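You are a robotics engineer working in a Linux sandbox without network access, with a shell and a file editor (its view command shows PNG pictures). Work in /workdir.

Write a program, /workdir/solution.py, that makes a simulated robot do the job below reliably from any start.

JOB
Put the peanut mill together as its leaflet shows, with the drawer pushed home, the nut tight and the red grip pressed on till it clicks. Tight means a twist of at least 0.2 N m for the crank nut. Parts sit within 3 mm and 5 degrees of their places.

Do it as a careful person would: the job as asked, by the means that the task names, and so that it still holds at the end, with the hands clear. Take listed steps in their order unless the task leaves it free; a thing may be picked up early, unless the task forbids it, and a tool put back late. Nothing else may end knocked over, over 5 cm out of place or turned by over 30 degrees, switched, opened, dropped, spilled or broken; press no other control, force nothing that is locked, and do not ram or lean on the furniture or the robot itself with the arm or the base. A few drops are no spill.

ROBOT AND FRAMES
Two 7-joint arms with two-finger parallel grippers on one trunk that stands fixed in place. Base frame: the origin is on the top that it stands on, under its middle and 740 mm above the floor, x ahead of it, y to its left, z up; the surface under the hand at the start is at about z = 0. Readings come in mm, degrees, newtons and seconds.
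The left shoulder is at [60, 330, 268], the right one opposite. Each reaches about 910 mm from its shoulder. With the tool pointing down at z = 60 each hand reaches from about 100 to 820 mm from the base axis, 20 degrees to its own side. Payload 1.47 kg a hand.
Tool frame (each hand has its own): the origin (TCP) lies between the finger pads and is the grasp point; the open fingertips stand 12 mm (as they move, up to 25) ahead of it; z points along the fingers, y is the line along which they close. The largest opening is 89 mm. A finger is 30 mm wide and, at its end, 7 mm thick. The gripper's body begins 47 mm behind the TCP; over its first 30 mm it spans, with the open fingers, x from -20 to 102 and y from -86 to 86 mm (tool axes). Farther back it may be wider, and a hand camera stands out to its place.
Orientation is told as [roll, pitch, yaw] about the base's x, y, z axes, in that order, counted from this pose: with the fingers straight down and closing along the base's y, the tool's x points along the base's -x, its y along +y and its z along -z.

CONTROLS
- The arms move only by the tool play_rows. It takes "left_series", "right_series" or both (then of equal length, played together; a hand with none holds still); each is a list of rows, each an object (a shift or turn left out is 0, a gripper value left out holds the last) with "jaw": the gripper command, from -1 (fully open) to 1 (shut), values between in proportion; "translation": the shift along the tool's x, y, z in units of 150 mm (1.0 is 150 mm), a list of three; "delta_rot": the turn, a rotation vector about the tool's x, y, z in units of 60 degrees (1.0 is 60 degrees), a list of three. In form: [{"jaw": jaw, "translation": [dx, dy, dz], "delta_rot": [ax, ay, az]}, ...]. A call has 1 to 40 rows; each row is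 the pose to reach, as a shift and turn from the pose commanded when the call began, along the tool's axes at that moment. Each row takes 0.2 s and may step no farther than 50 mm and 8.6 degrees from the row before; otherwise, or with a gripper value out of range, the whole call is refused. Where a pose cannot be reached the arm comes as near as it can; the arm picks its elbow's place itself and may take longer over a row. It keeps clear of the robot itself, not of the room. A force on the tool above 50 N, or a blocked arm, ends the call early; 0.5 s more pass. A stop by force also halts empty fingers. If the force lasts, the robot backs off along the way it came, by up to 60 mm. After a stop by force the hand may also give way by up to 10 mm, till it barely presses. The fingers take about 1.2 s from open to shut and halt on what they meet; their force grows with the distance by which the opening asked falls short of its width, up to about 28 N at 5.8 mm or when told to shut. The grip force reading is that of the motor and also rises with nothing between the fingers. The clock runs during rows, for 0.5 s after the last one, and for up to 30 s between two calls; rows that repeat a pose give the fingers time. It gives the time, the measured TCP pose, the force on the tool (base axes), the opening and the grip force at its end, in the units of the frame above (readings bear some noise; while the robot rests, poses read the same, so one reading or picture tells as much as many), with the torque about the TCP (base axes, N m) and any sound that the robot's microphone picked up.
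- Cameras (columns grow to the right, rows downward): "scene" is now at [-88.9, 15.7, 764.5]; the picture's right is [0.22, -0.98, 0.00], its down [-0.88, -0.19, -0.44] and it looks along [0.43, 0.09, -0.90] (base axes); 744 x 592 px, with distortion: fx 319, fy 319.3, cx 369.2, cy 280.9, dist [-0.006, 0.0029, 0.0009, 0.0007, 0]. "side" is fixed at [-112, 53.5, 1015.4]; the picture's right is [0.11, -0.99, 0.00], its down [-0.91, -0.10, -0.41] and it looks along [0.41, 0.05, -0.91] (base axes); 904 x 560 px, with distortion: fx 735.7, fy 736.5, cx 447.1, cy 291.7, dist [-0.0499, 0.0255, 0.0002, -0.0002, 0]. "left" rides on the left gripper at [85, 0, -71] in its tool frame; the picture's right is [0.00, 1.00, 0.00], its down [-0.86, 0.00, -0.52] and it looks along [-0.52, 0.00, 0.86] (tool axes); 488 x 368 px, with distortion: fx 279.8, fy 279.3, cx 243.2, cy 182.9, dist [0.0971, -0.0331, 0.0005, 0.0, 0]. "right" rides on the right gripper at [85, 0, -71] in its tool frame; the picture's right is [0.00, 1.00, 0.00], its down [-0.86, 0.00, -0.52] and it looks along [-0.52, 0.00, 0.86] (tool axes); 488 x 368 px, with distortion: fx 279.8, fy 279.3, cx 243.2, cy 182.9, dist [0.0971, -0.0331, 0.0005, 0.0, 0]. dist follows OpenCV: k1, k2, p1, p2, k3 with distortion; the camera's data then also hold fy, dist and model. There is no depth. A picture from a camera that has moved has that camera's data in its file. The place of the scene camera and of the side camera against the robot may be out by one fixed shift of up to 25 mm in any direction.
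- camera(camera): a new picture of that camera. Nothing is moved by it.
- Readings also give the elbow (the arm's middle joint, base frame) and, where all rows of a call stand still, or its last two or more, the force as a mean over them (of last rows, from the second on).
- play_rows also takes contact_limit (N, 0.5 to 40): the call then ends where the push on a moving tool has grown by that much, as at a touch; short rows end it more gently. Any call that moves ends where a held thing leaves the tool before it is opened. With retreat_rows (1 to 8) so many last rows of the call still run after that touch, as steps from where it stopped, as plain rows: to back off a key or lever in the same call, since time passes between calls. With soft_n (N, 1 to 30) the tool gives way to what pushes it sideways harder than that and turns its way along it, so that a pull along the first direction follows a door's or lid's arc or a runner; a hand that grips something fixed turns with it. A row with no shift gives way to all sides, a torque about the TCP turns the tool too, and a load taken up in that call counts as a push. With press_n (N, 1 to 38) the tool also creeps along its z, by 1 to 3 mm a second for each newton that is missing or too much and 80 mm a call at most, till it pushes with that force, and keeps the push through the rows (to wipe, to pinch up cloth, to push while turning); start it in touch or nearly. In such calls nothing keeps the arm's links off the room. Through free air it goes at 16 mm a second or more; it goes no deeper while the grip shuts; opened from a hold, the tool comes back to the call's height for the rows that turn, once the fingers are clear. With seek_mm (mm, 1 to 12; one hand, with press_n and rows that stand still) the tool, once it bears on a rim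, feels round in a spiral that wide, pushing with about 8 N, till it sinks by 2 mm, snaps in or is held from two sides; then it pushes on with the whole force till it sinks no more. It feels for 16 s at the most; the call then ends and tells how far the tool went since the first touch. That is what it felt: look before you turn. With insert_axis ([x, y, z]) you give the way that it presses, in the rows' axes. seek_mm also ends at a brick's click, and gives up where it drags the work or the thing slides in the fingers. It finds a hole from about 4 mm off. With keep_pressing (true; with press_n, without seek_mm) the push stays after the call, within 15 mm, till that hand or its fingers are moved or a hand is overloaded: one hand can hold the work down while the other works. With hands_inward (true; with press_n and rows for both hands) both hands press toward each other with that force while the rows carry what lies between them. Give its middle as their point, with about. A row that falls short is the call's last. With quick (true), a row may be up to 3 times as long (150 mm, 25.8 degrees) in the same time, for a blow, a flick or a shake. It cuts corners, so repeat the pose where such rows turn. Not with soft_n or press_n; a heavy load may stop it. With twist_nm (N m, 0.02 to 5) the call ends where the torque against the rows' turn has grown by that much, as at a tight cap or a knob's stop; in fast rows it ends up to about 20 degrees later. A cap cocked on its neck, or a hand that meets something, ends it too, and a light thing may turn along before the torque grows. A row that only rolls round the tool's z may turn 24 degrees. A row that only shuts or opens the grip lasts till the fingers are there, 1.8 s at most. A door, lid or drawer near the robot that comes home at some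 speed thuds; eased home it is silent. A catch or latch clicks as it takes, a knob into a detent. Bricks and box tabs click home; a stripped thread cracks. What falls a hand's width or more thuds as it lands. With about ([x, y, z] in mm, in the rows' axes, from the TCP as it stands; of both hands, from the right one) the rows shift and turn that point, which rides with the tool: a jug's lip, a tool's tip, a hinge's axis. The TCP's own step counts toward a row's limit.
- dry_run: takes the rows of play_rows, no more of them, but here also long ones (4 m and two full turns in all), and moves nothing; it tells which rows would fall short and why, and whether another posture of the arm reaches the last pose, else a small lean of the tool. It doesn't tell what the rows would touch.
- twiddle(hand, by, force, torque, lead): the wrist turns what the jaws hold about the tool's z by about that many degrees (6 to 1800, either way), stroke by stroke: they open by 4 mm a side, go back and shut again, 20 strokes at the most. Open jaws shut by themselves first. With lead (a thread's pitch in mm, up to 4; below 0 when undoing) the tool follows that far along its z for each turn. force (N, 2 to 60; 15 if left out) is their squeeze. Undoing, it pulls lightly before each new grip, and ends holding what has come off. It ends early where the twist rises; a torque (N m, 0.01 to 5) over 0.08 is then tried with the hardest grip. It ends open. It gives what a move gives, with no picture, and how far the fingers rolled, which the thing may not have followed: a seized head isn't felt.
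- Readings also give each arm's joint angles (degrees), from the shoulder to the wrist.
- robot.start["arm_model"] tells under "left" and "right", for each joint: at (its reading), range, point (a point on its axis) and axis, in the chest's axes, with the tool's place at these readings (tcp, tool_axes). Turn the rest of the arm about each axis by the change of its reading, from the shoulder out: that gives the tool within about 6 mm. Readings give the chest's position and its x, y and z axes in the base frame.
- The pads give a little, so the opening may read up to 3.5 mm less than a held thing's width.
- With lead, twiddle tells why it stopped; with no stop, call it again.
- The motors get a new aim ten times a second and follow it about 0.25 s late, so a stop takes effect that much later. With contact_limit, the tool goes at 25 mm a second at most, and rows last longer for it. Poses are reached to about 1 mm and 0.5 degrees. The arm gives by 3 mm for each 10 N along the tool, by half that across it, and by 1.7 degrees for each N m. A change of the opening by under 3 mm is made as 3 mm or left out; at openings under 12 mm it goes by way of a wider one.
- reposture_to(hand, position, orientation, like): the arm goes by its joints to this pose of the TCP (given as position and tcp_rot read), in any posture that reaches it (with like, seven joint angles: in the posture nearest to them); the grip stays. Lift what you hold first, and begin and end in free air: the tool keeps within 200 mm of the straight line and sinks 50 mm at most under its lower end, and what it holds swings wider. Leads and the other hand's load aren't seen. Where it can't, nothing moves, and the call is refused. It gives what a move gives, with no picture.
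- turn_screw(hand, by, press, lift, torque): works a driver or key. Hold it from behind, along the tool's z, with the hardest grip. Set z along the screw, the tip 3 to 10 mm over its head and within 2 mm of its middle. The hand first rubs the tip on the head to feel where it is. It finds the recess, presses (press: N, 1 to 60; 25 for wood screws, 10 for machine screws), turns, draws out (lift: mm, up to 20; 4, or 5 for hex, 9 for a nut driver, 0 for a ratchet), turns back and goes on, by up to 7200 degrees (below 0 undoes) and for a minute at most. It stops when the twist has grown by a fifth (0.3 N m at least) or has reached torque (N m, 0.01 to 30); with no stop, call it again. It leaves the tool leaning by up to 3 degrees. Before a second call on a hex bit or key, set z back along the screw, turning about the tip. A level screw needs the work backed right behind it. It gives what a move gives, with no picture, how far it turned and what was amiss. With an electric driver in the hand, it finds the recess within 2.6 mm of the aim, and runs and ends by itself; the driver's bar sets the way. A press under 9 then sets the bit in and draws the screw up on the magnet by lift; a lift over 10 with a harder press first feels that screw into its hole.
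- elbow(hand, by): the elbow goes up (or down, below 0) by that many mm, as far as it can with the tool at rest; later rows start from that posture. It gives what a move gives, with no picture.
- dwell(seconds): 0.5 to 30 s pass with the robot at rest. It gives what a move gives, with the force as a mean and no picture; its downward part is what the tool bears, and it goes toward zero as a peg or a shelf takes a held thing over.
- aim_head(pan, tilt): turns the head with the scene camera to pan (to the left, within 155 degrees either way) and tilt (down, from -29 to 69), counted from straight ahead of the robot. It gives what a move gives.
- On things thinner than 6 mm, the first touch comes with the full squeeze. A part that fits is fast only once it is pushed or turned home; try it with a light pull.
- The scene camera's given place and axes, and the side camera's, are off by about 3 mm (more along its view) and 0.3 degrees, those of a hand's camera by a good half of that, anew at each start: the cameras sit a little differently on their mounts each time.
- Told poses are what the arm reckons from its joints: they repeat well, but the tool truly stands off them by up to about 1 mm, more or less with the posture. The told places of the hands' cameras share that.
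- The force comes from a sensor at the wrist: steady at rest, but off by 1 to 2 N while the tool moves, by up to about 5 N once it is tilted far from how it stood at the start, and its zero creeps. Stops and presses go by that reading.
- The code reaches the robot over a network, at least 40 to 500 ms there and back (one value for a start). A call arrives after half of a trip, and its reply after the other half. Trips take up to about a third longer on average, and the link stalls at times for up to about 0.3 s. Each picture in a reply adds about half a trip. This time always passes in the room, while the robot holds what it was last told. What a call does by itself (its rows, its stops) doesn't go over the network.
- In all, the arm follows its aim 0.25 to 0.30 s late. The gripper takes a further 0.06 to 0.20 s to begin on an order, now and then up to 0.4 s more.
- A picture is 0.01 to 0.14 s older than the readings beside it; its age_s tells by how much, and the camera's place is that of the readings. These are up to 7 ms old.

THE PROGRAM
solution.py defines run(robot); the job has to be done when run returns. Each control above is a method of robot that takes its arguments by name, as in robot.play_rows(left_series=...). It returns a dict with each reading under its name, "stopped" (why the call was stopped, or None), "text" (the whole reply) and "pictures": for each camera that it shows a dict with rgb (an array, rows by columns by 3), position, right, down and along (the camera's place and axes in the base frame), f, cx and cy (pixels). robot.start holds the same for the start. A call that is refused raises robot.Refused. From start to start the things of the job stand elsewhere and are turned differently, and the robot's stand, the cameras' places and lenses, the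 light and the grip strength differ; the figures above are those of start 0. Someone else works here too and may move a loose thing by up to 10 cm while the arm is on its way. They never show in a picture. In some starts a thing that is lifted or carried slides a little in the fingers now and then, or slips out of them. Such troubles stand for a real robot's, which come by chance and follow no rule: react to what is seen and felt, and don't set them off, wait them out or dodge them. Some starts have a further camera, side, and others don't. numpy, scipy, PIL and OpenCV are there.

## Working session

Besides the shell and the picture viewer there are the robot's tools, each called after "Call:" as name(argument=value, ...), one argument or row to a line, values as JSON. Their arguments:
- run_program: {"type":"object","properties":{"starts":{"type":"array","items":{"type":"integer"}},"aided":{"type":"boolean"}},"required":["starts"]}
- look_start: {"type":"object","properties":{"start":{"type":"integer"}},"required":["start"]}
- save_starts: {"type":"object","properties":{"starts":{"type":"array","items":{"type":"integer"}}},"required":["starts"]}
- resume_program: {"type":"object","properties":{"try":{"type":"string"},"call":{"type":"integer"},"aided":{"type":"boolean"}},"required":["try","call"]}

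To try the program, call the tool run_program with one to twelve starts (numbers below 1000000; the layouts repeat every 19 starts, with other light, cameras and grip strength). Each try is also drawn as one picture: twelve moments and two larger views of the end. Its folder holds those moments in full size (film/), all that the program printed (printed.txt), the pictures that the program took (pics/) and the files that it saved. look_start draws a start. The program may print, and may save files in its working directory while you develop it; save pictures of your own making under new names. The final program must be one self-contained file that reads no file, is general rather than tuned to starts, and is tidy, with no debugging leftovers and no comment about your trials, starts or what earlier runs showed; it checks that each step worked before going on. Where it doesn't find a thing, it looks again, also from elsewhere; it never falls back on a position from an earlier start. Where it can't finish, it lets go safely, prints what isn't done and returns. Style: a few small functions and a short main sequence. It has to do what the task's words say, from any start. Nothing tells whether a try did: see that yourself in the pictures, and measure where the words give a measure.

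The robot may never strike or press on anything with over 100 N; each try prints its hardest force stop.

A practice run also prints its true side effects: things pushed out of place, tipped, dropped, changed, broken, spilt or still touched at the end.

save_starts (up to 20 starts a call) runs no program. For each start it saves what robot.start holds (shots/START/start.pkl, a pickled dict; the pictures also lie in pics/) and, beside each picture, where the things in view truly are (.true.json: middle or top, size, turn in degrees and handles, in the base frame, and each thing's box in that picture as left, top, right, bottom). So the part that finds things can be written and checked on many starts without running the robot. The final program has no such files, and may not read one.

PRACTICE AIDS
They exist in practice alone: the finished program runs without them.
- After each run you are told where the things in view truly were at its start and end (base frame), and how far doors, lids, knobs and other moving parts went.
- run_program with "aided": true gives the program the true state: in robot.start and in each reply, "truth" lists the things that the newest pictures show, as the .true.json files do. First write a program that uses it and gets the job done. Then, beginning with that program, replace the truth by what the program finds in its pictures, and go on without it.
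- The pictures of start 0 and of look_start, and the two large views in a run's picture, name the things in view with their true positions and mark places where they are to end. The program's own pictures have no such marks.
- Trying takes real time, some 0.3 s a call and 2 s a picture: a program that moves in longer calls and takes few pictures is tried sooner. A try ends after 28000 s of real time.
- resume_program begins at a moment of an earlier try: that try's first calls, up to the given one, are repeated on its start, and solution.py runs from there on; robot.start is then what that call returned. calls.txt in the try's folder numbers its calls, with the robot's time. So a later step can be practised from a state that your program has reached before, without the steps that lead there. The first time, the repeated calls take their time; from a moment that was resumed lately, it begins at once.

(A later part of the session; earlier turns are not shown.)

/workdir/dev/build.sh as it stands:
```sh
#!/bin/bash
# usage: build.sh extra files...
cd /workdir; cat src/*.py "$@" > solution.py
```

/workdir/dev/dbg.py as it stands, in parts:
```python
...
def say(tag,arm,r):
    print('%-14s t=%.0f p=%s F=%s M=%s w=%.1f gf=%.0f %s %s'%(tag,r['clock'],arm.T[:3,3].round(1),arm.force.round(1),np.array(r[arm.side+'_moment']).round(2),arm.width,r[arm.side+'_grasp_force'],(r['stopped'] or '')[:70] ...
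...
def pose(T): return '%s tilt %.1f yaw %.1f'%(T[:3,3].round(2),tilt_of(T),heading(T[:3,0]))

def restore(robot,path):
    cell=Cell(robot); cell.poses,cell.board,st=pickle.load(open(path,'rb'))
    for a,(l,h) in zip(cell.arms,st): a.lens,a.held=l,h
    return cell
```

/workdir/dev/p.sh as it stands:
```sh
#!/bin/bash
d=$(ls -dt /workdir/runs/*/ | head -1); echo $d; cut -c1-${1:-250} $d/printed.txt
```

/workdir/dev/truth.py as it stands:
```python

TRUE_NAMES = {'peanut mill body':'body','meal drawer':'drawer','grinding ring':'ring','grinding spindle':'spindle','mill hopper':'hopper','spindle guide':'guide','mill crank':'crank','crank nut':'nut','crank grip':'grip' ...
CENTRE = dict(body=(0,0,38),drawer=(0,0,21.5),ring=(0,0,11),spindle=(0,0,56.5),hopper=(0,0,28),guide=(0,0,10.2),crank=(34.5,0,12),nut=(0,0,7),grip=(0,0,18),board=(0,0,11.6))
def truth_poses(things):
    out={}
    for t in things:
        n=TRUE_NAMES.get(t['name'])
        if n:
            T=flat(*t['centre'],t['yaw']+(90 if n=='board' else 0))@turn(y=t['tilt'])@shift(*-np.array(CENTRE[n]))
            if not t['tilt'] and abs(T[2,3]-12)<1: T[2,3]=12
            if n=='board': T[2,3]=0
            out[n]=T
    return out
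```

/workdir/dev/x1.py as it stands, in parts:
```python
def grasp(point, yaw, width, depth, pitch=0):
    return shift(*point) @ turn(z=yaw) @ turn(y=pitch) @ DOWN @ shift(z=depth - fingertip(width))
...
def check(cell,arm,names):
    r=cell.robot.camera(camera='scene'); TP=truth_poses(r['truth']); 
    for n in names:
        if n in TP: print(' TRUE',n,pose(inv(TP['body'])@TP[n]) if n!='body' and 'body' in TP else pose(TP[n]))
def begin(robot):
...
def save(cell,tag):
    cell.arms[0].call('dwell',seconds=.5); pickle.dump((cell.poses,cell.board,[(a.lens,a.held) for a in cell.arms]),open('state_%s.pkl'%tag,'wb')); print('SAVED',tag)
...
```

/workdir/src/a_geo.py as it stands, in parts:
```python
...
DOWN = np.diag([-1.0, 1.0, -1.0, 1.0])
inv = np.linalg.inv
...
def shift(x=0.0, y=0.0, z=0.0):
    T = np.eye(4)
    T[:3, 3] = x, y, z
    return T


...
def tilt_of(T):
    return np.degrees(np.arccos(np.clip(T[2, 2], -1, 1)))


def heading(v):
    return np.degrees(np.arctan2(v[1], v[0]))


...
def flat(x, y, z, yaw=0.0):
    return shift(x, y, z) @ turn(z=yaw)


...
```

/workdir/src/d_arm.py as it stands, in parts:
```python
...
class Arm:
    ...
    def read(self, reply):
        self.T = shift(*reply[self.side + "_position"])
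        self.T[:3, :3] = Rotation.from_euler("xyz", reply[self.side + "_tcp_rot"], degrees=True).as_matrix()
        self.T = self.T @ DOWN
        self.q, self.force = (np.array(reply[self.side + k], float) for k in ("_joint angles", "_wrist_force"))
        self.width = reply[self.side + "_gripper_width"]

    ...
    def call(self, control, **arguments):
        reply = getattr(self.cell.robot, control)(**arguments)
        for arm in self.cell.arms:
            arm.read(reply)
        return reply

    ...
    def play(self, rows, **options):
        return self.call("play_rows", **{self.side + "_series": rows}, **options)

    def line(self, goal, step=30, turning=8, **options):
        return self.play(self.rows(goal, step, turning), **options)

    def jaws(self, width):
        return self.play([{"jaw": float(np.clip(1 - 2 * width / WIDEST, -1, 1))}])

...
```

View /workdir/v/m.png

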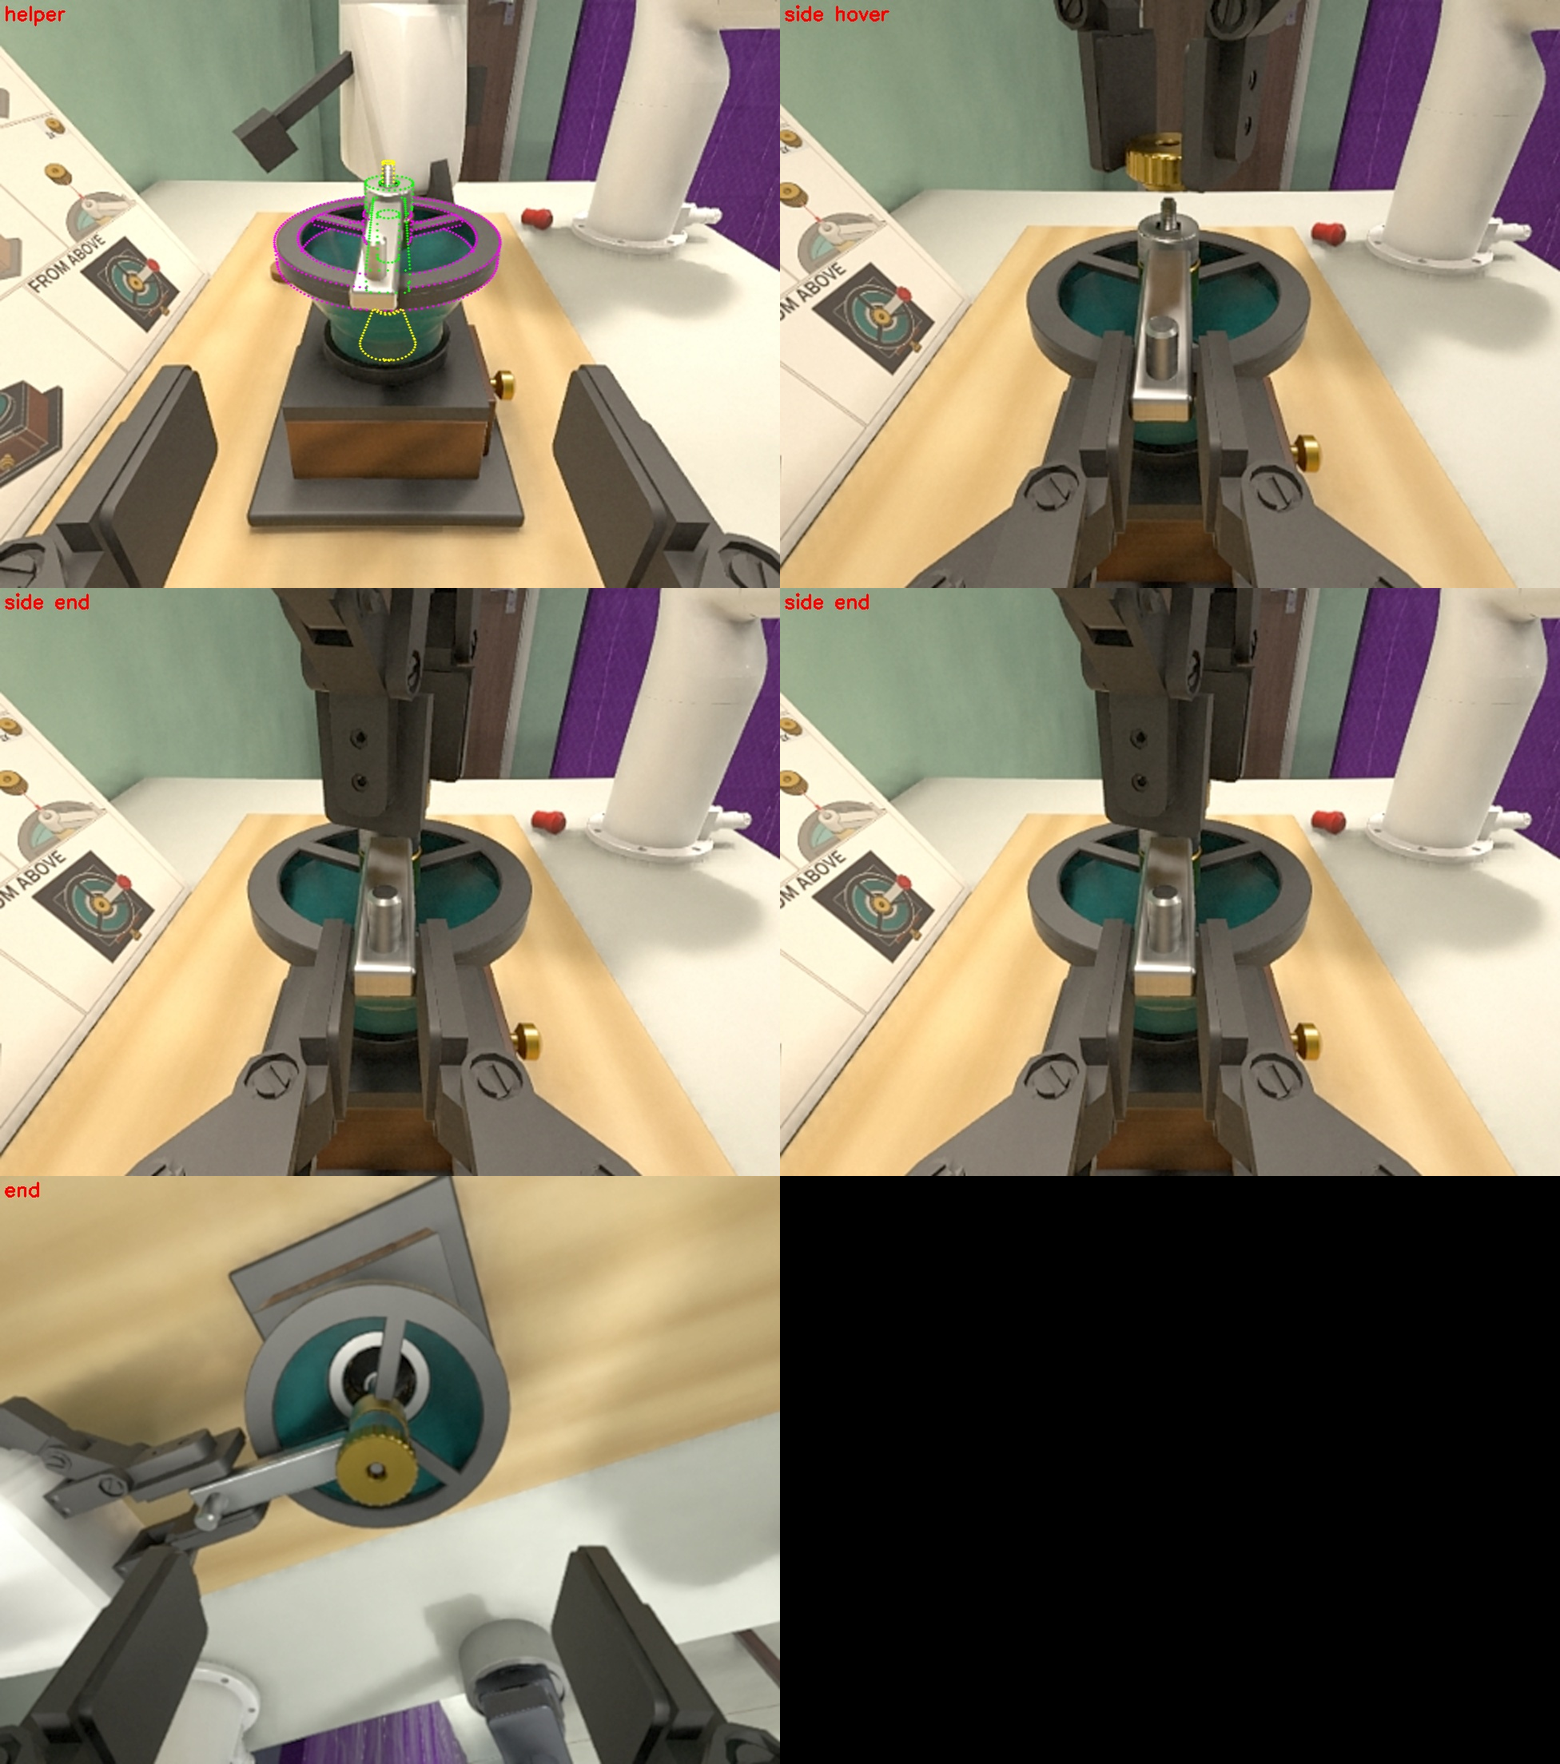

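```bash
cd /workdir && tail -1 runs/014_start9/calls.txt; python - <<'E'
s=open('dev/x1.py').read()
s=s.replace("""    for n in names:
        if n in TP: print(' TRUE',n,pose(inv(TP['body'])@TP[n]) if n!='body' and 'body' in TP else pose(TP[n]))""",
"""    f=lambda T:'(%.0f %.0f %.1f t%.0f y%.0f)'%(*T[:3,3],tilt_of(T),heading(T[:3,0]))
    print(' TRUE',*[n+f(inv(TP['body'])@TP[n] if n!='body' and 'body' in TP else TP[n]) for n in names if n in TP])""")
open('dev/x1.py','w').write(s)
E
cat > dev/x2.py <<'E'

def run(robot):
    cell=restore(robot,'/workdir/runs/014_start9/state_nut.pkl'); L,R=cell.arms; arm=R
    N=['spindle','crank','nut']; check(cell,R,N)
    G=grasp((359,2,12+160+9),159,27,4.5)
    R.jaws(44); R.line(G,10); say('shut',R,R.jaws(0)); check(cell,R,N)
    for d in (-3,-3,-3,-3,-3,3,3,3,3,3,3):
        say('turn%d'%d,R,R.play([{'delta_rot':[0,0,d*k/3/60]} for k in (1,2,3)])); print(L.force); check(cell,R,N)
    R.jaws(44); R.line(shift(z=45)@R.T); L.jaws(40); check(cell,R,N)
E
dev/build.sh dev/truth.py dev/dbg.py dev/x1.py dev/x2.py
```

```text
186 451.3 s dwell
```

Call:
resume_program(
  try="014_start9",
  call=186,
  aided=true,
)

```text
start 9: the program ran to its end; ended at 477 s after 31 calls; force stops 0; side effects: none; picture: runs/015_start9/film.png
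truly, at the start (base frame, mm): peanut mill body middle [360.0, 0.0, 50.0], turned -90.0 degrees; meal drawer middle [283.0, 163.0, 34.0], turned 144.0 degrees; grinding ring middle [259.0, -125.0, 23.0], turned 10.0 degrees; grinding spindle middle [367.0, -344.0, 69.0], turned 72.0 degrees; mill hopper middle [459.0, 330.0, 40.0], turned -153.0 degrees; spindle guide middle [455.0, 155.0, 22.0], turned -90.0 degrees; mill crank middle [430.0, -329.0, 24.0], turned 67.0 degrees; crank nut middle [351.0, -116.0, 19.0], turned 87.0 degrees; crank grip middle [164.0, -352.0, 13.0], turned 73.0 degrees; roast peanut dish middle [452.0, -309.0, 649.0], turned -90.0 degrees; new year tray board middle [560.0, -153.0, 626.0], turned -90.0 degrees; peanut mill board middle [370.0, 0.0, 12.0], turned -90.0 degrees; peanut mill leaflet middle [642.0, 0.0, 133.0], turned -90.0 degrees
truly, at the end (base frame, mm): peanut mill body middle [360.0, 0.0, 50.0], turned -90.0 degrees; meal drawer middle [340.0, 0.0, 46.0], turned -90.0 degrees; grinding ring middle [360.0, 1.0, 89.0], turned 29.0 degrees; grinding spindle middle [359.0, 1.0, 126.0], turned 79.0 degrees; mill hopper middle [359.0, 1.0, 116.0], turned 150.0 degrees; spindle guide middle [358.0, 2.0, 147.0], turned -120.0 degrees; mill crank middle [359.0, 35.0, 170.0], turned 89.0 degrees; crank nut middle [358.0, 3.0, 179.0], turned 57.0 degrees; crank grip middle [164.0, -352.0, 13.0], turned 73.0 degrees; peanut mill board middle [370.0, 0.0, 12.0], turned -90.0 degrees; peanut mill leaflet middle [642.0, 0.0, 133.0], turned -90.0 degrees
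79) nut(-3 -1 160.0 t2 y149)
shut           t=456 p=[359.4   2.5 201.1] F=[0.2 0.1 0.3] M=[-0.03  0.01  0.  ] w=27.3 gf=28  
 TRUE spindle(1 -1 57.5 t2 y169) crank(-0 -2 147.2 t2 y179) nut(-3 -1 160.0 t2 y149)
turn-3         t=458 p=[359.5   2.4 201.1] F=[-0.4 -0.6  1. ] M=[-0.1   0.07  0.01] w=26.9 gf=29  
[ 0.2 -0.4  0.2]
 TRUE spindle(1 -1 57.5 t2 y170) crank(-0 -1 147.2 t2 y180) nut(-2 -2 160.0 t2 y150)
turn-3         t=459 p=[359.2   2.4 200.9] F=[1.6 0.3 0.1] M=[-0.02 -0.02 -0.13] w=26.9 gf=28  
[-1.6 -1.   0.1]
 TRUE spindle(1 -1 57.5 t2 y171) crank(-0 -1 147.2 t2 y-179) nut(-2 -1 160.0 t2 y151)
turn-3         t=461 p=[359.5   2.2 200.9] F=[1.9 1.  0.2] M=[-0.07 -0.03 -0.21] w=26.9 gf=28  
[-2.4 -1.   0.6]
 TRUE spindle(-0 -0 57.5 t1 y171) crank(-0 -0 146.6 t1 y-179) nut(-2 -1 160.0 t1 y152)
turn-3         t=462 p=[359.9   2.4 200.9] F=[2.  0.9 0.1] M=[-0.06  0.01 -0.23] w=26.9 gf=28  
[-2.8 -1.1  0.9]
 TRUE spindle(-0 -0 57.5 t1 y172) crank(-0 0 146.6 t1 y-178) nut(-2 -0 160.0 t1 y153)
turn-3         t=464 p=[359.8   2.5 200.9] F=[1.8 0.7 0.2] M=[-0.05 -0.02 -0.23] w=26.9 gf=28  
[-2.7 -1.1  0.8]
 TRUE spindle(-0 -0 57.5 t1 y172) crank(-0 0 146.6 t1 y-178) nut(-2 -0 160.0 t1 y156)
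turn3          t=465 p=[359.    2.5 201. ] F=[ 0.3 -0.1  0.7] M=[-0.03 -0.02  0.  ] w=26.9 gf=28  
[ 0.2 -0.4  0.1]
 TRUE spindle(-0 -1 57.5 t1 y169) crank(-0 -2 146.6 t1 y179) nut(-2 -1 160.0 t1 y154)
turn3          t=467 p=[358.4   2.4 201. ] F=[-0.8 -0.2  0.3] M=[-0.06  0.01  0.14] w=26.9 gf=28  
[ 2.  -0.6  0. ]
 TRUE spindle(-0 -1 57.5 t1 y167) crank(-0 -2 146.6 t1 y177) nut(-2 -2 160.0 t1 y152)
turn3          t=468 p=[358.5   2.3 201. ] F=[-2.8 -0.8  0.5] M=[-0.15  0.07  0.22] w=26.9 gf=28  
[ 2.9 -0.9  0.4]
 TRUE spindle(-0 -1 57.5 t1 y167) crank(-0 -2 146.6 t1 y177) nut(-2 -2 160.0 t1 y152)
turn3          t=470 p=[358.7   2.4 200.9] F=[-2.8 -0.2  0.6] M=[-0.06  0.03  0.28] w=26.9 gf=28  
[ 3.7 -0.9 -0.6]
 TRUE spindle(1 -1 57.5 t2 y167) crank(-0 -2 147.2 t2 y177) nut(-2 -2 160.0 t2 y150)
turn3          t=472 p=[358.5   2.5 201. ] F=[-3.  -0.4  0.7] M=[-0.01  0.02  0.28] w=26.9 gf=28  
[ 3.9 -0.7 -0.8]
 TRUE spindle(1 -1 57.5 t2 y166) crank(-0 -2 147.2 t2 y177) nut(-3 -3 160.0 t2 y147)
turn3          t=473 p=[358.8   2.5 200.9] F=[-3.  -0.5  0.7] M=[0.   0.05 0.29] w=26.9 gf=27  
[ 4.  -0.7 -1. ]
 TRUE spindle(1 -1 57.5 t2 y166) crank(-0 -2 147.2 t2 y177) nut(-3 -2 160.0 t2 y145)
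 TRUE spindle(-0 -1 57.5 t1 y169) crank(-0 -2 146.6 t1 y179) nut(-3 -2 160.0 t1 y147)
```

```bash
/workdir/dev/p.sh 400 | head -22
```

```text
/workdir/runs/015_start9/
 TRUE spindle(1 -1 57.5 t2 y169) crank(-0 -2 147.2 t2 y179) nut(-3 -1 160.0 t2 y149)
shut           t=456 p=[359.4   2.5 201.1] F=[0.2 0.1 0.3] M=[-0.03  0.01  0.  ] w=27.3 gf=28  
 TRUE spindle(1 -1 57.5 t2 y169) crank(-0 -2 147.2 t2 y179) nut(-3 -1 160.0 t2 y149)
turn-3         t=458 p=[359.5   2.4 201.1] F=[-0.4 -0.6  1. ] M=[-0.1   0.07  0.01] w=26.9 gf=29  
[ 0.2 -0.4  0.2]
 TRUE spindle(1 -1 57.5 t2 y170) crank(-0 -1 147.2 t2 y180) nut(-2 -2 160.0 t2 y150)
turn-3         t=459 p=[359.2   2.4 200.9] F=[1.6 0.3 0.1] M=[-0.02 -0.02 -0.13] w=26.9 gf=28  
[-1.6 -1.   0.1]
 TRUE spindle(1 -1 57.5 t2 y171) crank(-0 -1 147.2 t2 y-179) nut(-2 -1 160.0 t2 y151)
turn-3         t=461 p=[359.5   2.2 200.9] F=[1.9 1.  0.2] M=[-0.07 -0.03 -0.21] w=26.9 gf=28  
[-2.4 -1.   0.6]
 TRUE spindle(-0 -0 57.5 t1 y171) crank(-0 -0 146.6 t1 y-179) nut(-2 -1 160.0 t1 y152)
turn-3         t=462 p=[359.9   2.4 200.9] F=[2.  0.9 0.1] M=[-0.06  0.01 -0.23] w=26.9 gf=28  
[-2.8 -1.1  0.9]
 TRUE spindle(-0 -0 57.5 t1 y172) crank(-0 0 146.6 t1 y-178) nut(-2 -0 160.0 t1 y153)
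turn-3         t=464 p=[359.8   2.5 200.9] F=[1.8 0.7 0.2] M=[-0.05 -0.02 -0.23] w=26.9 gf=28  
[-2.7 -1.1  0.8]
 TRUE spindle(-0 -0 57.5 t1 y172) crank(-0 0 146.6 t1 y-178) nut(-2 -0 160.0 t1 y156)
turn3          t=465 p=[359.    2.5 201. ] F=[ 0.3 -0.1  0.7] M=[-0.03 -0.02  0.  ] w=26.9 gf=28  
[ 0.2 -0.4  0.1]
 TRUE spindle(-0 -1 57.5 t1 y169) crank(-0 -2 146.6 t1 y179) nut(-2 -1 160.0 t1 y154)
```

```bash
cd /workdir && grep -n dwell runs/014_start9/calls.txt; cat > dev/x2.py <<'E'

def run(robot):
    cell=restore(robot,'/workdir/runs/014_start9/state_touch.pkl'); L,R=cell.arms; arm=R
    N=['spindle','crank','nut']; check(cell,R,N); print(R.q)
    roll=lambda d,step:[{'delta_rot':[0,0,d*k/n/60]} for n in [int(np.ceil(abs(d)/step))] for k in range(1,n+1)]
    say('first',R,R.play(roll(90,15),press_n=4)); check(cell,R,N); print(R.q[6])
    for k in range(12):
        R.jaws(37)
        z=R.T[2,3]; yaw=heading(R.T[:3,0])
        R.play(roll(-150-R.q[6] ,24)); print('q7',R.q[6])
        R.line(flat(360,0.5,z,heading(R.T[:3,0])+180)@DOWN); R.jaws(0); q0=R.q[6]
        r=R.play(roll(300,15),press_n=10,twist_nm=.3); say('stroke',R,r); print(R.q[6]-q0,L.force); check(cell,R,N)
        if r['stopped']: break
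    R.jaws(40); R.line(shift(z=45)@R.T); check(cell,R,N); R.jaws(90); R.held=None; save(cell,'nut')
E
dev/build.sh dev/truth.py dev/dbg.py dev/x1.py dev/x2.py
```

```text
161:161 246.9 s dwell
186:186 451.3 s dwell
```

Call:
resume_program(
  try="014_start9",
  call=161,
  aided=true,
)

```text
start 9: the program ran to its end; ended at 340 s after 50 calls; force stops 0; side effects: none; picture: runs/016_start9/film.png
truly, at the start (base frame, mm): peanut mill body middle [360.0, 0.0, 50.0], turned -90.0 degrees; meal drawer middle [283.0, 163.0, 34.0], turned 144.0 degrees; grinding ring middle [259.0, -125.0, 23.0], turned 10.0 degrees; grinding spindle middle [367.0, -344.0, 69.0], turned 72.0 degrees; mill hopper middle [459.0, 330.0, 40.0], turned -153.0 degrees; spindle guide middle [455.0, 155.0, 22.0], turned -90.0 degrees; mill crank middle [430.0, -329.0, 24.0], turned 67.0 degrees; crank nut middle [351.0, -116.0, 19.0], turned 87.0 degrees; crank grip middle [164.0, -352.0, 13.0], turned 73.0 degrees; roast peanut dish middle [452.0, -309.0, 649.0], turned -90.0 degrees; new year tray board middle [560.0, -153.0, 626.0], turned -90.0 degrees; peanut mill board middle [370.0, 0.0, 12.0], turned -90.0 degrees; peanut mill leaflet middle [642.0, 0.0, 133.0], turned -90.0 degrees
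truly, at the end (base frame, mm): peanut mill body middle [360.0, 0.0, 50.0], turned -90.0 degrees; meal drawer middle [340.0, 0.0, 46.0], turned -90.0 degrees; grinding ring middle [360.0, 0.0, 89.0], turned 10.0 degrees; grinding spindle middle [350.0, 5.0, 129.0], turned 126.0 degrees; mill hopper middle [353.0, 4.0, 122.0], turned 64.0 degrees; spindle guide middle [347.0, 8.0, 152.0], turned 155.0 degrees; mill crank middle [323.0, 36.0, 167.0], turned 127.0 degrees; crank nut middle [341.0, 11.0, 181.0], turned 72.0 degrees; crank grip middle [164.0, -352.0, 13.0], turned 73.0 degrees; peanut mill board middle [370.0, 0.0, 12.0], turned -90.0 degrees; peanut mill leaflet middle [642.0, 0.0, 133.0], turned -90.0 degrees
 TRUE spindle(1 -1 57.5 t2 y179) crank(-0 -1 147.7 t6 y179) nut(-2 -1 166.0 t2 y-150)
[ 42.8  -2.1   6.1 122.5  -1.8  60.6  -9.9]
first          t=249 p=[358.9   3.7 207.6] F=[-0.7 -0.4  3.7] M=[-0.16  0.1   0.02] w=27.7 gf=28  
 TRUE spindle(1 -1 57.5 t2 y178) crank(-0 -1 147.7 t6 y179) nut(-3 -1 165.0 t2 y119)
80.2
q7 -150.6
stroke         t=261 p=[361.    2.3 205.9] F=[-1.   0.4  9. ] M=[0.02 0.15 0.02] w=26.9 gf=28  
299.79999999999995 [ 0.1 -0.8  0.2]
 TRUE spindle(-0 -0 57.5 t1 y178) crank(0 1 147.4 t4 y180) nut(-1 1 164.0 t1 y-175)
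q7 -150.3
stroke         t=273 p=[360.7   1.7 203.8] F=[-0.7 -0.7  9.4] M=[-0.13  0.03  0.03] w=26.9 gf=28  
299.5 [ 0.4 -0.6  0.2]
 TRUE spindle(-0 1 57.5 t1 y177) crank(0 1 147.4 t4 y180) nut(-2 1 164.0 t1 y-117)
q7 -149.6
stroke         t=285 p=[361.5   2.2 200.8] F=[-0.5  0.3  8.9] M=[-0.05  0.03  0.02] w=26.5 gf=28  
300.29999999999995 [ 0.4 -0.5  0.3]
 TRUE spindle(-0 1 57.5 t1 y176) crank(0 2 147.4 t4 y-179) nut(-3 2 163.0 t2 y-58)
q7 -150.0
stroke         t=298 p=[360.7   2.2 199.5] F=[-0.3 -1.5  9.7] M=[-0.09  0.06  0.03] w=26.5 gf=28  
300.1 [ 0.3 -0.5  0.3]
 TRUE spindle(-0 1 57.5 t2 y175) crank(-1 1 147.4 t4 y180) nut(-3 1 162.0 t2 y2)
q7 -150.0
stroke         t=310 p=[361.2   1.6 198.1] F=[-1.  -0.8 10.1] M=[-0.11  0.09  0.02] w=26.5 gf=28  
299.3 [ 0.4 -0.4  0.2]
 TRUE spindle(-0 1 57.5 t2 y175) crank(-1 2 147.8 t3 y-179) nut(-3 2 161.0 t2 y62)
q7 -149.7
stroke         t=322 p=[361.6   1.9 195.9] F=[-0.9 -0.6  9.7] M=[-0.15  0.05  0.03] w=26.5 gf=28  
300.0 [ 0.5 -0.4  0.3]
 TRUE spindle(-0 1 57.5 t1 y176) crank(0 2 147.8 t3 y-179) nut(-2 2 160.0 t1 y122)
q7 -150.2
stroke         t=334 p=[361.7  -0.3 183.4] F=[-0.8 -0.5  0.8] M=[-0.16  0.04  0.01] w=0.0 gf=23 stopped in row 17 (right hand): the torque grew by the amount asked; t 
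228.60000000000002 [1.2 1.5 0. ]
 TRUE spindle(7 -7 64.3 t18 y-157) crank(-13 -24 152.2 t18 y-156) nut(-16 -29 162.3 t18 y150)
 TRUE spindle(5 -3 61.7 t12 y-144) crank(-7 -15 151.1 t13 y-143) nut(-10 -19 162.2 t12 y162)
SAVED nut
```

```bash
/workdir/dev/p.sh 300 | head -20
```

```text
/workdir/runs/016_start9/
 TRUE spindle(1 -1 57.5 t2 y179) crank(-0 -1 147.7 t6 y179) nut(-2 -1 166.0 t2 y-150)
[ 42.8  -2.1   6.1 122.5  -1.8  60.6  -9.9]
first          t=249 p=[358.9   3.7 207.6] F=[-0.7 -0.4  3.7] M=[-0.16  0.1   0.02] w=27.7 gf=28  
 TRUE spindle(1 -1 57.5 t2 y178) crank(-0 -1 147.7 t6 y179) nut(-3 -1 165.0 t2 y119)
80.2
q7 -150.6
stroke         t=261 p=[361.    2.3 205.9] F=[-1.   0.4  9. ] M=[0.02 0.15 0.02] w=26.9 gf=28  
299.79999999999995 [ 0.1 -0.8  0.2]
 TRUE spindle(-0 -0 57.5 t1 y178) crank(0 1 147.4 t4 y180) nut(-1 1 164.0 t1 y-175)
q7 -150.3
stroke         t=273 p=[360.7   1.7 203.8] F=[-0.7 -0.7  9.4] M=[-0.13  0.03  0.03] w=26.9 gf=28  
299.5 [ 0.4 -0.6  0.2]
 TRUE spindle(-0 1 57.5 t1 y177) crank(0 1 147.4 t4 y180) nut(-2 1 164.0 t1 y-117)
q7 -149.6
stroke         t=285 p=[361.5   2.2 200.8] F=[-0.5  0.3  8.9] M=[-0.05  0.03  0.02] w=26.5 gf=28  
300.29999999999995 [ 0.4 -0.5  0.3]
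 TRUE spindle(-0 1 57.5 t1 y176) crank(0 2 147.4 t4 y-179) nut(-3 2 163.0 t2 y-58)
q7 -150.0
stroke         t=298 p=[360.7   2.2 199.5] F=[-0.3 -1.5  9.7] M=[-0.09  0.06  0.03] w=26.5 gf=28  
```

```bash
cd /workdir/runs/016_start9; ls film; python - <<'E'
from PIL import Image
import glob
fs=sorted(glob.glob('film/*'))
print([(f,Image.open(f).size) for f in fs][-4:])
E
tail -12 calls.txt
```

```text
00_172s.png
01_192s.png
02_204s.png
03_231s.png
04_243s.png
05_249s.png
06_261s.png
07_286s.png
08_298s.png
09_322s.png
10_334s.png
11_340s.png
[('film/08_298s.png', (640, 400)), ('film/09_322s.png', (640, 400)), ('film/10_334s.png', (640, 400)), ('film/11_340s.png', (640, 400))]
200 322.5 s camera
201 324.3 s play_rows
202 327.6 s play_rows
203 328.4 s play_rows
204 329.9 s play_rows
205 334.0 s play_rows
206 334.1 s camera
207 335.9 s play_rows
208 336.9 s play_rows
209 337.1 s camera
210 338.9 s play_rows
211 340.0 s dwell
```

View /workdir/runs/016_start9/film.png

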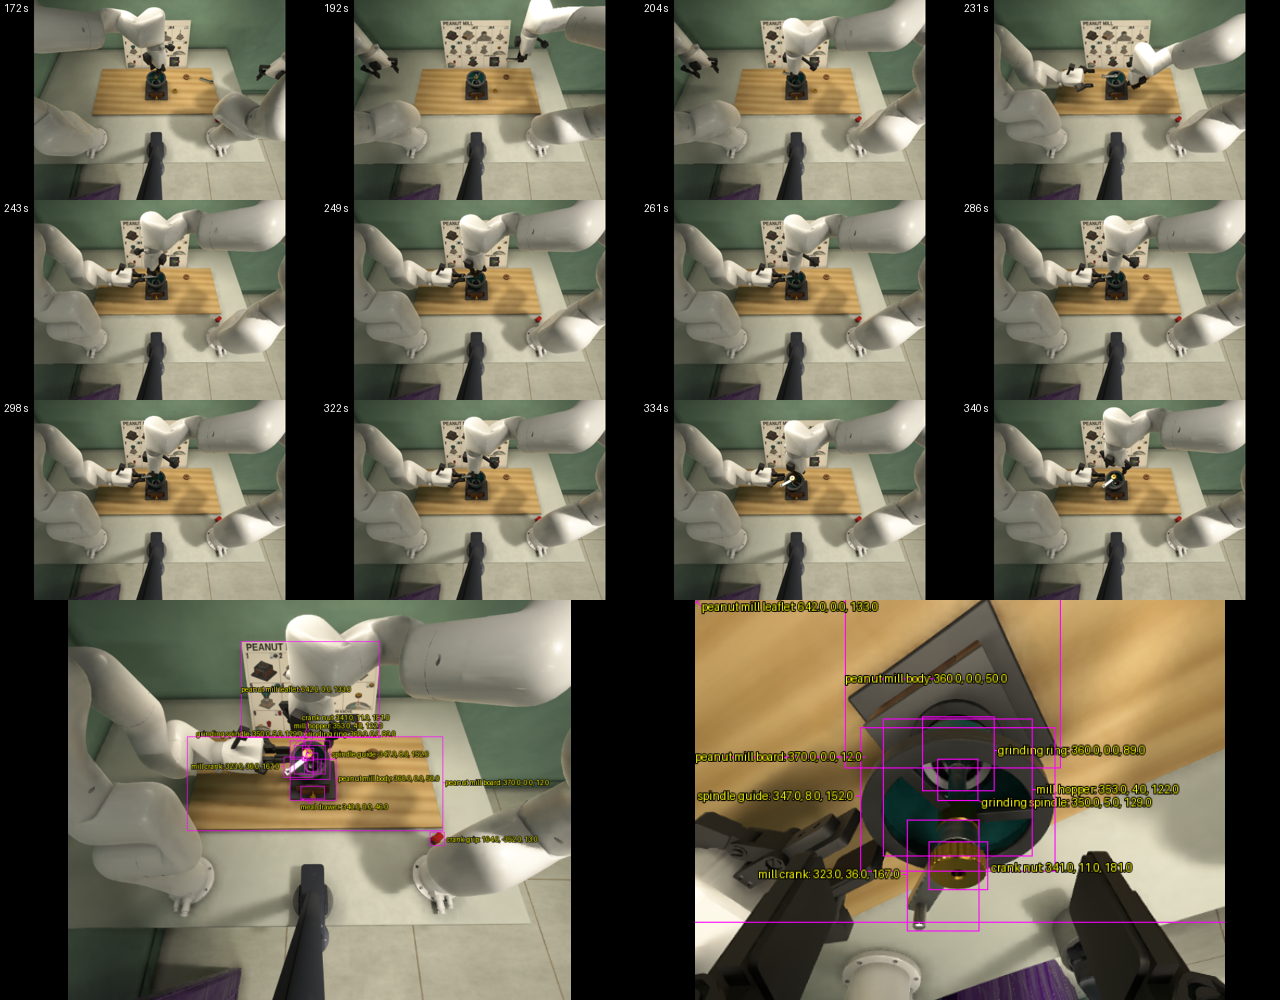

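```bash
cd /workdir && cat > dev/x2.py <<'E'

def run(robot):
    cell=restore(robot,'/workdir/runs/014_start9/state_touch.pkl'); L,R=cell.arms; arm=R
    N=['spindle','crank','nut']; check(cell,R,N); z=R.T[2,3]
    roll=lambda d,step:[{'delta_rot':[0,0,d*k/n/60]} for n in [int(np.ceil(abs(d)/step))] for k in range(1,n+1)]
    say('first',R,R.play(roll(90,15),press_n=4)); check(cell,R,N); done=90
    for k in range(12):
        R.jaws(37)
        R.play(roll(-150-R.q[6] ,24))
        R.line(flat(360,0,z-done/360+1,heading(R.T[:3,0])+180)@DOWN); R.jaws(0); q0=R.q[6]
        R.play([{}]*3,press_n=12)
        r=R.play(roll(300,20),press_n=12,twist_nm=.1); say('stroke',R,r); done+=R.q[6]-q0; print(done,L.force); check(cell,R,N)
        if r['stopped']: break
    R.jaws(37); R.line(flat(360,0,z-done/360,heading(R.T[:3,0])+180)@DOWN)
    r=arm.call('twiddle',hand=arm.side,by=360,lead=1,torque=.33); say('twiddle',arm,r); check(cell,R,N)
    R.line(shift(z=45)@R.T); check(cell,R,N); R.jaws(90); R.held=None; save(cell,'nut')
E
dev/build.sh dev/truth.py dev/dbg.py dev/x1.py dev/x2.py
```

```text
(no output)
```

Call:
resume_program(
  try="014_start9",
  call=161,
  aided=true,
)

```text
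start 9: the program ran to its end; ended at 398 s after 60 calls; force stops 0; side effects: mill crank is still touched; picture: runs/017_start9/film.png
truly, at the start (base frame, mm): peanut mill body middle [360.0, 0.0, 50.0], turned -90.0 degrees; meal drawer middle [283.0, 163.0, 34.0], turned 144.0 degrees; grinding ring middle [259.0, -125.0, 23.0], turned 10.0 degrees; grinding spindle middle [367.0, -344.0, 69.0], turned 72.0 degrees; mill hopper middle [459.0, 330.0, 40.0], turned -153.0 degrees; spindle guide middle [455.0, 155.0, 22.0], turned -90.0 degrees; mill crank middle [430.0, -329.0, 24.0], turned 67.0 degrees; crank nut middle [351.0, -116.0, 19.0], turned 87.0 degrees; crank grip middle [164.0, -352.0, 13.0], turned 73.0 degrees; roast peanut dish middle [452.0, -309.0, 649.0], turned -90.0 degrees; new year tray board middle [560.0, -153.0, 626.0], turned -90.0 degrees; peanut mill board middle [370.0, 0.0, 12.0], turned -90.0 degrees; peanut mill leaflet middle [642.0, 0.0, 133.0], turned -90.0 degrees
truly, at the end (base frame, mm): peanut mill body middle [360.0, 0.0, 50.0], turned -90.0 degrees; meal drawer middle [340.0, 0.0, 46.0], turned -90.0 degrees; grinding ring middle [360.0, 1.0, 89.0], turned 30.0 degrees; grinding spindle middle [360.0, 3.0, 126.0], turned 84.0 degrees; mill hopper middle [360.0, 2.0, 117.0], turned 149.0 degrees; spindle guide middle [360.0, 4.0, 148.0], turned -121.0 degrees; mill crank middle [360.0, 38.0, 169.0], turned 90.0 degrees; crank nut middle [360.0, 5.0, 179.0], turned 41.0 degrees; crank grip middle [164.0, -352.0, 13.0], turned 73.0 degrees; peanut mill board middle [370.0, 0.0, 12.0], turned -90.0 degrees; peanut mill leaflet middle [642.0, 0.0, 133.0], turned -90.0 degrees
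 TRUE spindle(1 -1 57.5 t2 y179) crank(-0 -1 147.7 t6 y179) nut(-2 -1 166.0 t2 y-150)
first          t=249 p=[358.6   3.8 207.6] F=[-0.4 -0.6  3.6] M=[-0.15  0.11  0.01] w=27.7 gf=28  
 TRUE spindle(1 -1 57.5 t2 y178) crank(-0 -1 148.3 t7 y179) nut(-3 -1 165.0 t2 y119)
stroke         t=262 p=[361.    2.2 205.5] F=[-1.  -0.6 11.9] M=[-0.07  0.07  0.02] w=26.9 gf=28  
389.4 [ 0.4 -0.5  0.3]
 TRUE spindle(-0 1 57.5 t1 y179) crank(0 2 148.1 t5 y-179) nut(-2 2 164.0 t1 y-175)
stroke         t=275 p=[361.3   1.8 205.5] F=[-1.5 -0.8 12.4] M=[-0.09  0.12  0.03] w=26.9 gf=28  
689.1 [ 0.5 -0.5  0.3]
 TRUE spindle(1 1 57.5 t2 y179) crank(-1 2 148.1 t5 y-179) nut(-3 2 164.0 t2 y-117)
stroke         t=288 p=[361.3   1.3 205.3] F=[-1.   0.1 10.9] M=[-0.02  0.06  0.02] w=26.9 gf=28  
988.6 [ 0.5 -0.7  0.4]
 TRUE spindle(1 1 57.5 t2 y178) crank(-1 2 148.1 t5 y-179) nut(-3 2 163.0 t2 y-58)
stroke         t=301 p=[361.4   1.6 204. ] F=[-1.8  0.1 10.8] M=[-0.03  0.15  0.02] w=26.9 gf=28  
1288.3 [ 0.4 -0.5  0.4]
 TRUE spindle(-0 1 57.5 t2 y178) crank(-1 2 148.1 t5 y-179) nut(-3 2 162.0 t2 y2)
stroke         t=314 p=[361.6   1.7 203.4] F=[-0.1 -0.1 10.6] M=[-0.01  0.03  0.03] w=26.9 gf=28  
1587.9 [ 0.2 -0.5  0.3]
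 TRUE spindle(-0 1 57.5 t2 y177) crank(-1 2 147.4 t4 y-179) nut(-3 2 161.0 t2 y62)
stroke         t=327 p=[361.9   1.  201.9] F=[-0.9  0.1 11.5] M=[-0.18  0.17  0.04] w=26.9 gf=28  
1887.2 [ 0.6 -0.6  0.5]
 TRUE spindle(1 1 57.5 t2 y176) crank(0 2 147.8 t3 y-179) nut(-2 2 160.0 t2 y122)
stroke         t=340 p=[360.9   0.5 200.9] F=[ 1.1 -0.3  0.1] M=[-0.14  0.04 -0.14] w=26.9 gf=28 stopped in row 15 (right hand): the torque grew by the amount asked; t 
2157.8 [-1.8 -0.4 -0.5]
 TRUE spindle(-1 -0 57.5 t1 y176) crank(-0 1 146.6 t1 y-179) nut(-3 0 160.0 t1 y-149)
twiddle        t=393 p=[358.8   6.8 201.8] F=[0.2 0.4 0. ] M=[-0.08  0.03 -0.01] w=41.3 gf=0  {'fingers rolled': 360.0, 'strokes': 6}
 TRUE spindle(-0 -0 57.6 t3 y174) crank(-3 0 146.8 t3 y180) nut(-5 -0 160.0 t3 y131)
 TRUE spindle(-0 -0 57.6 t3 y174) crank(-3 0 146.8 t3 y180) nut(-5 -0 160.0 t3 y131)
SAVED nut
```

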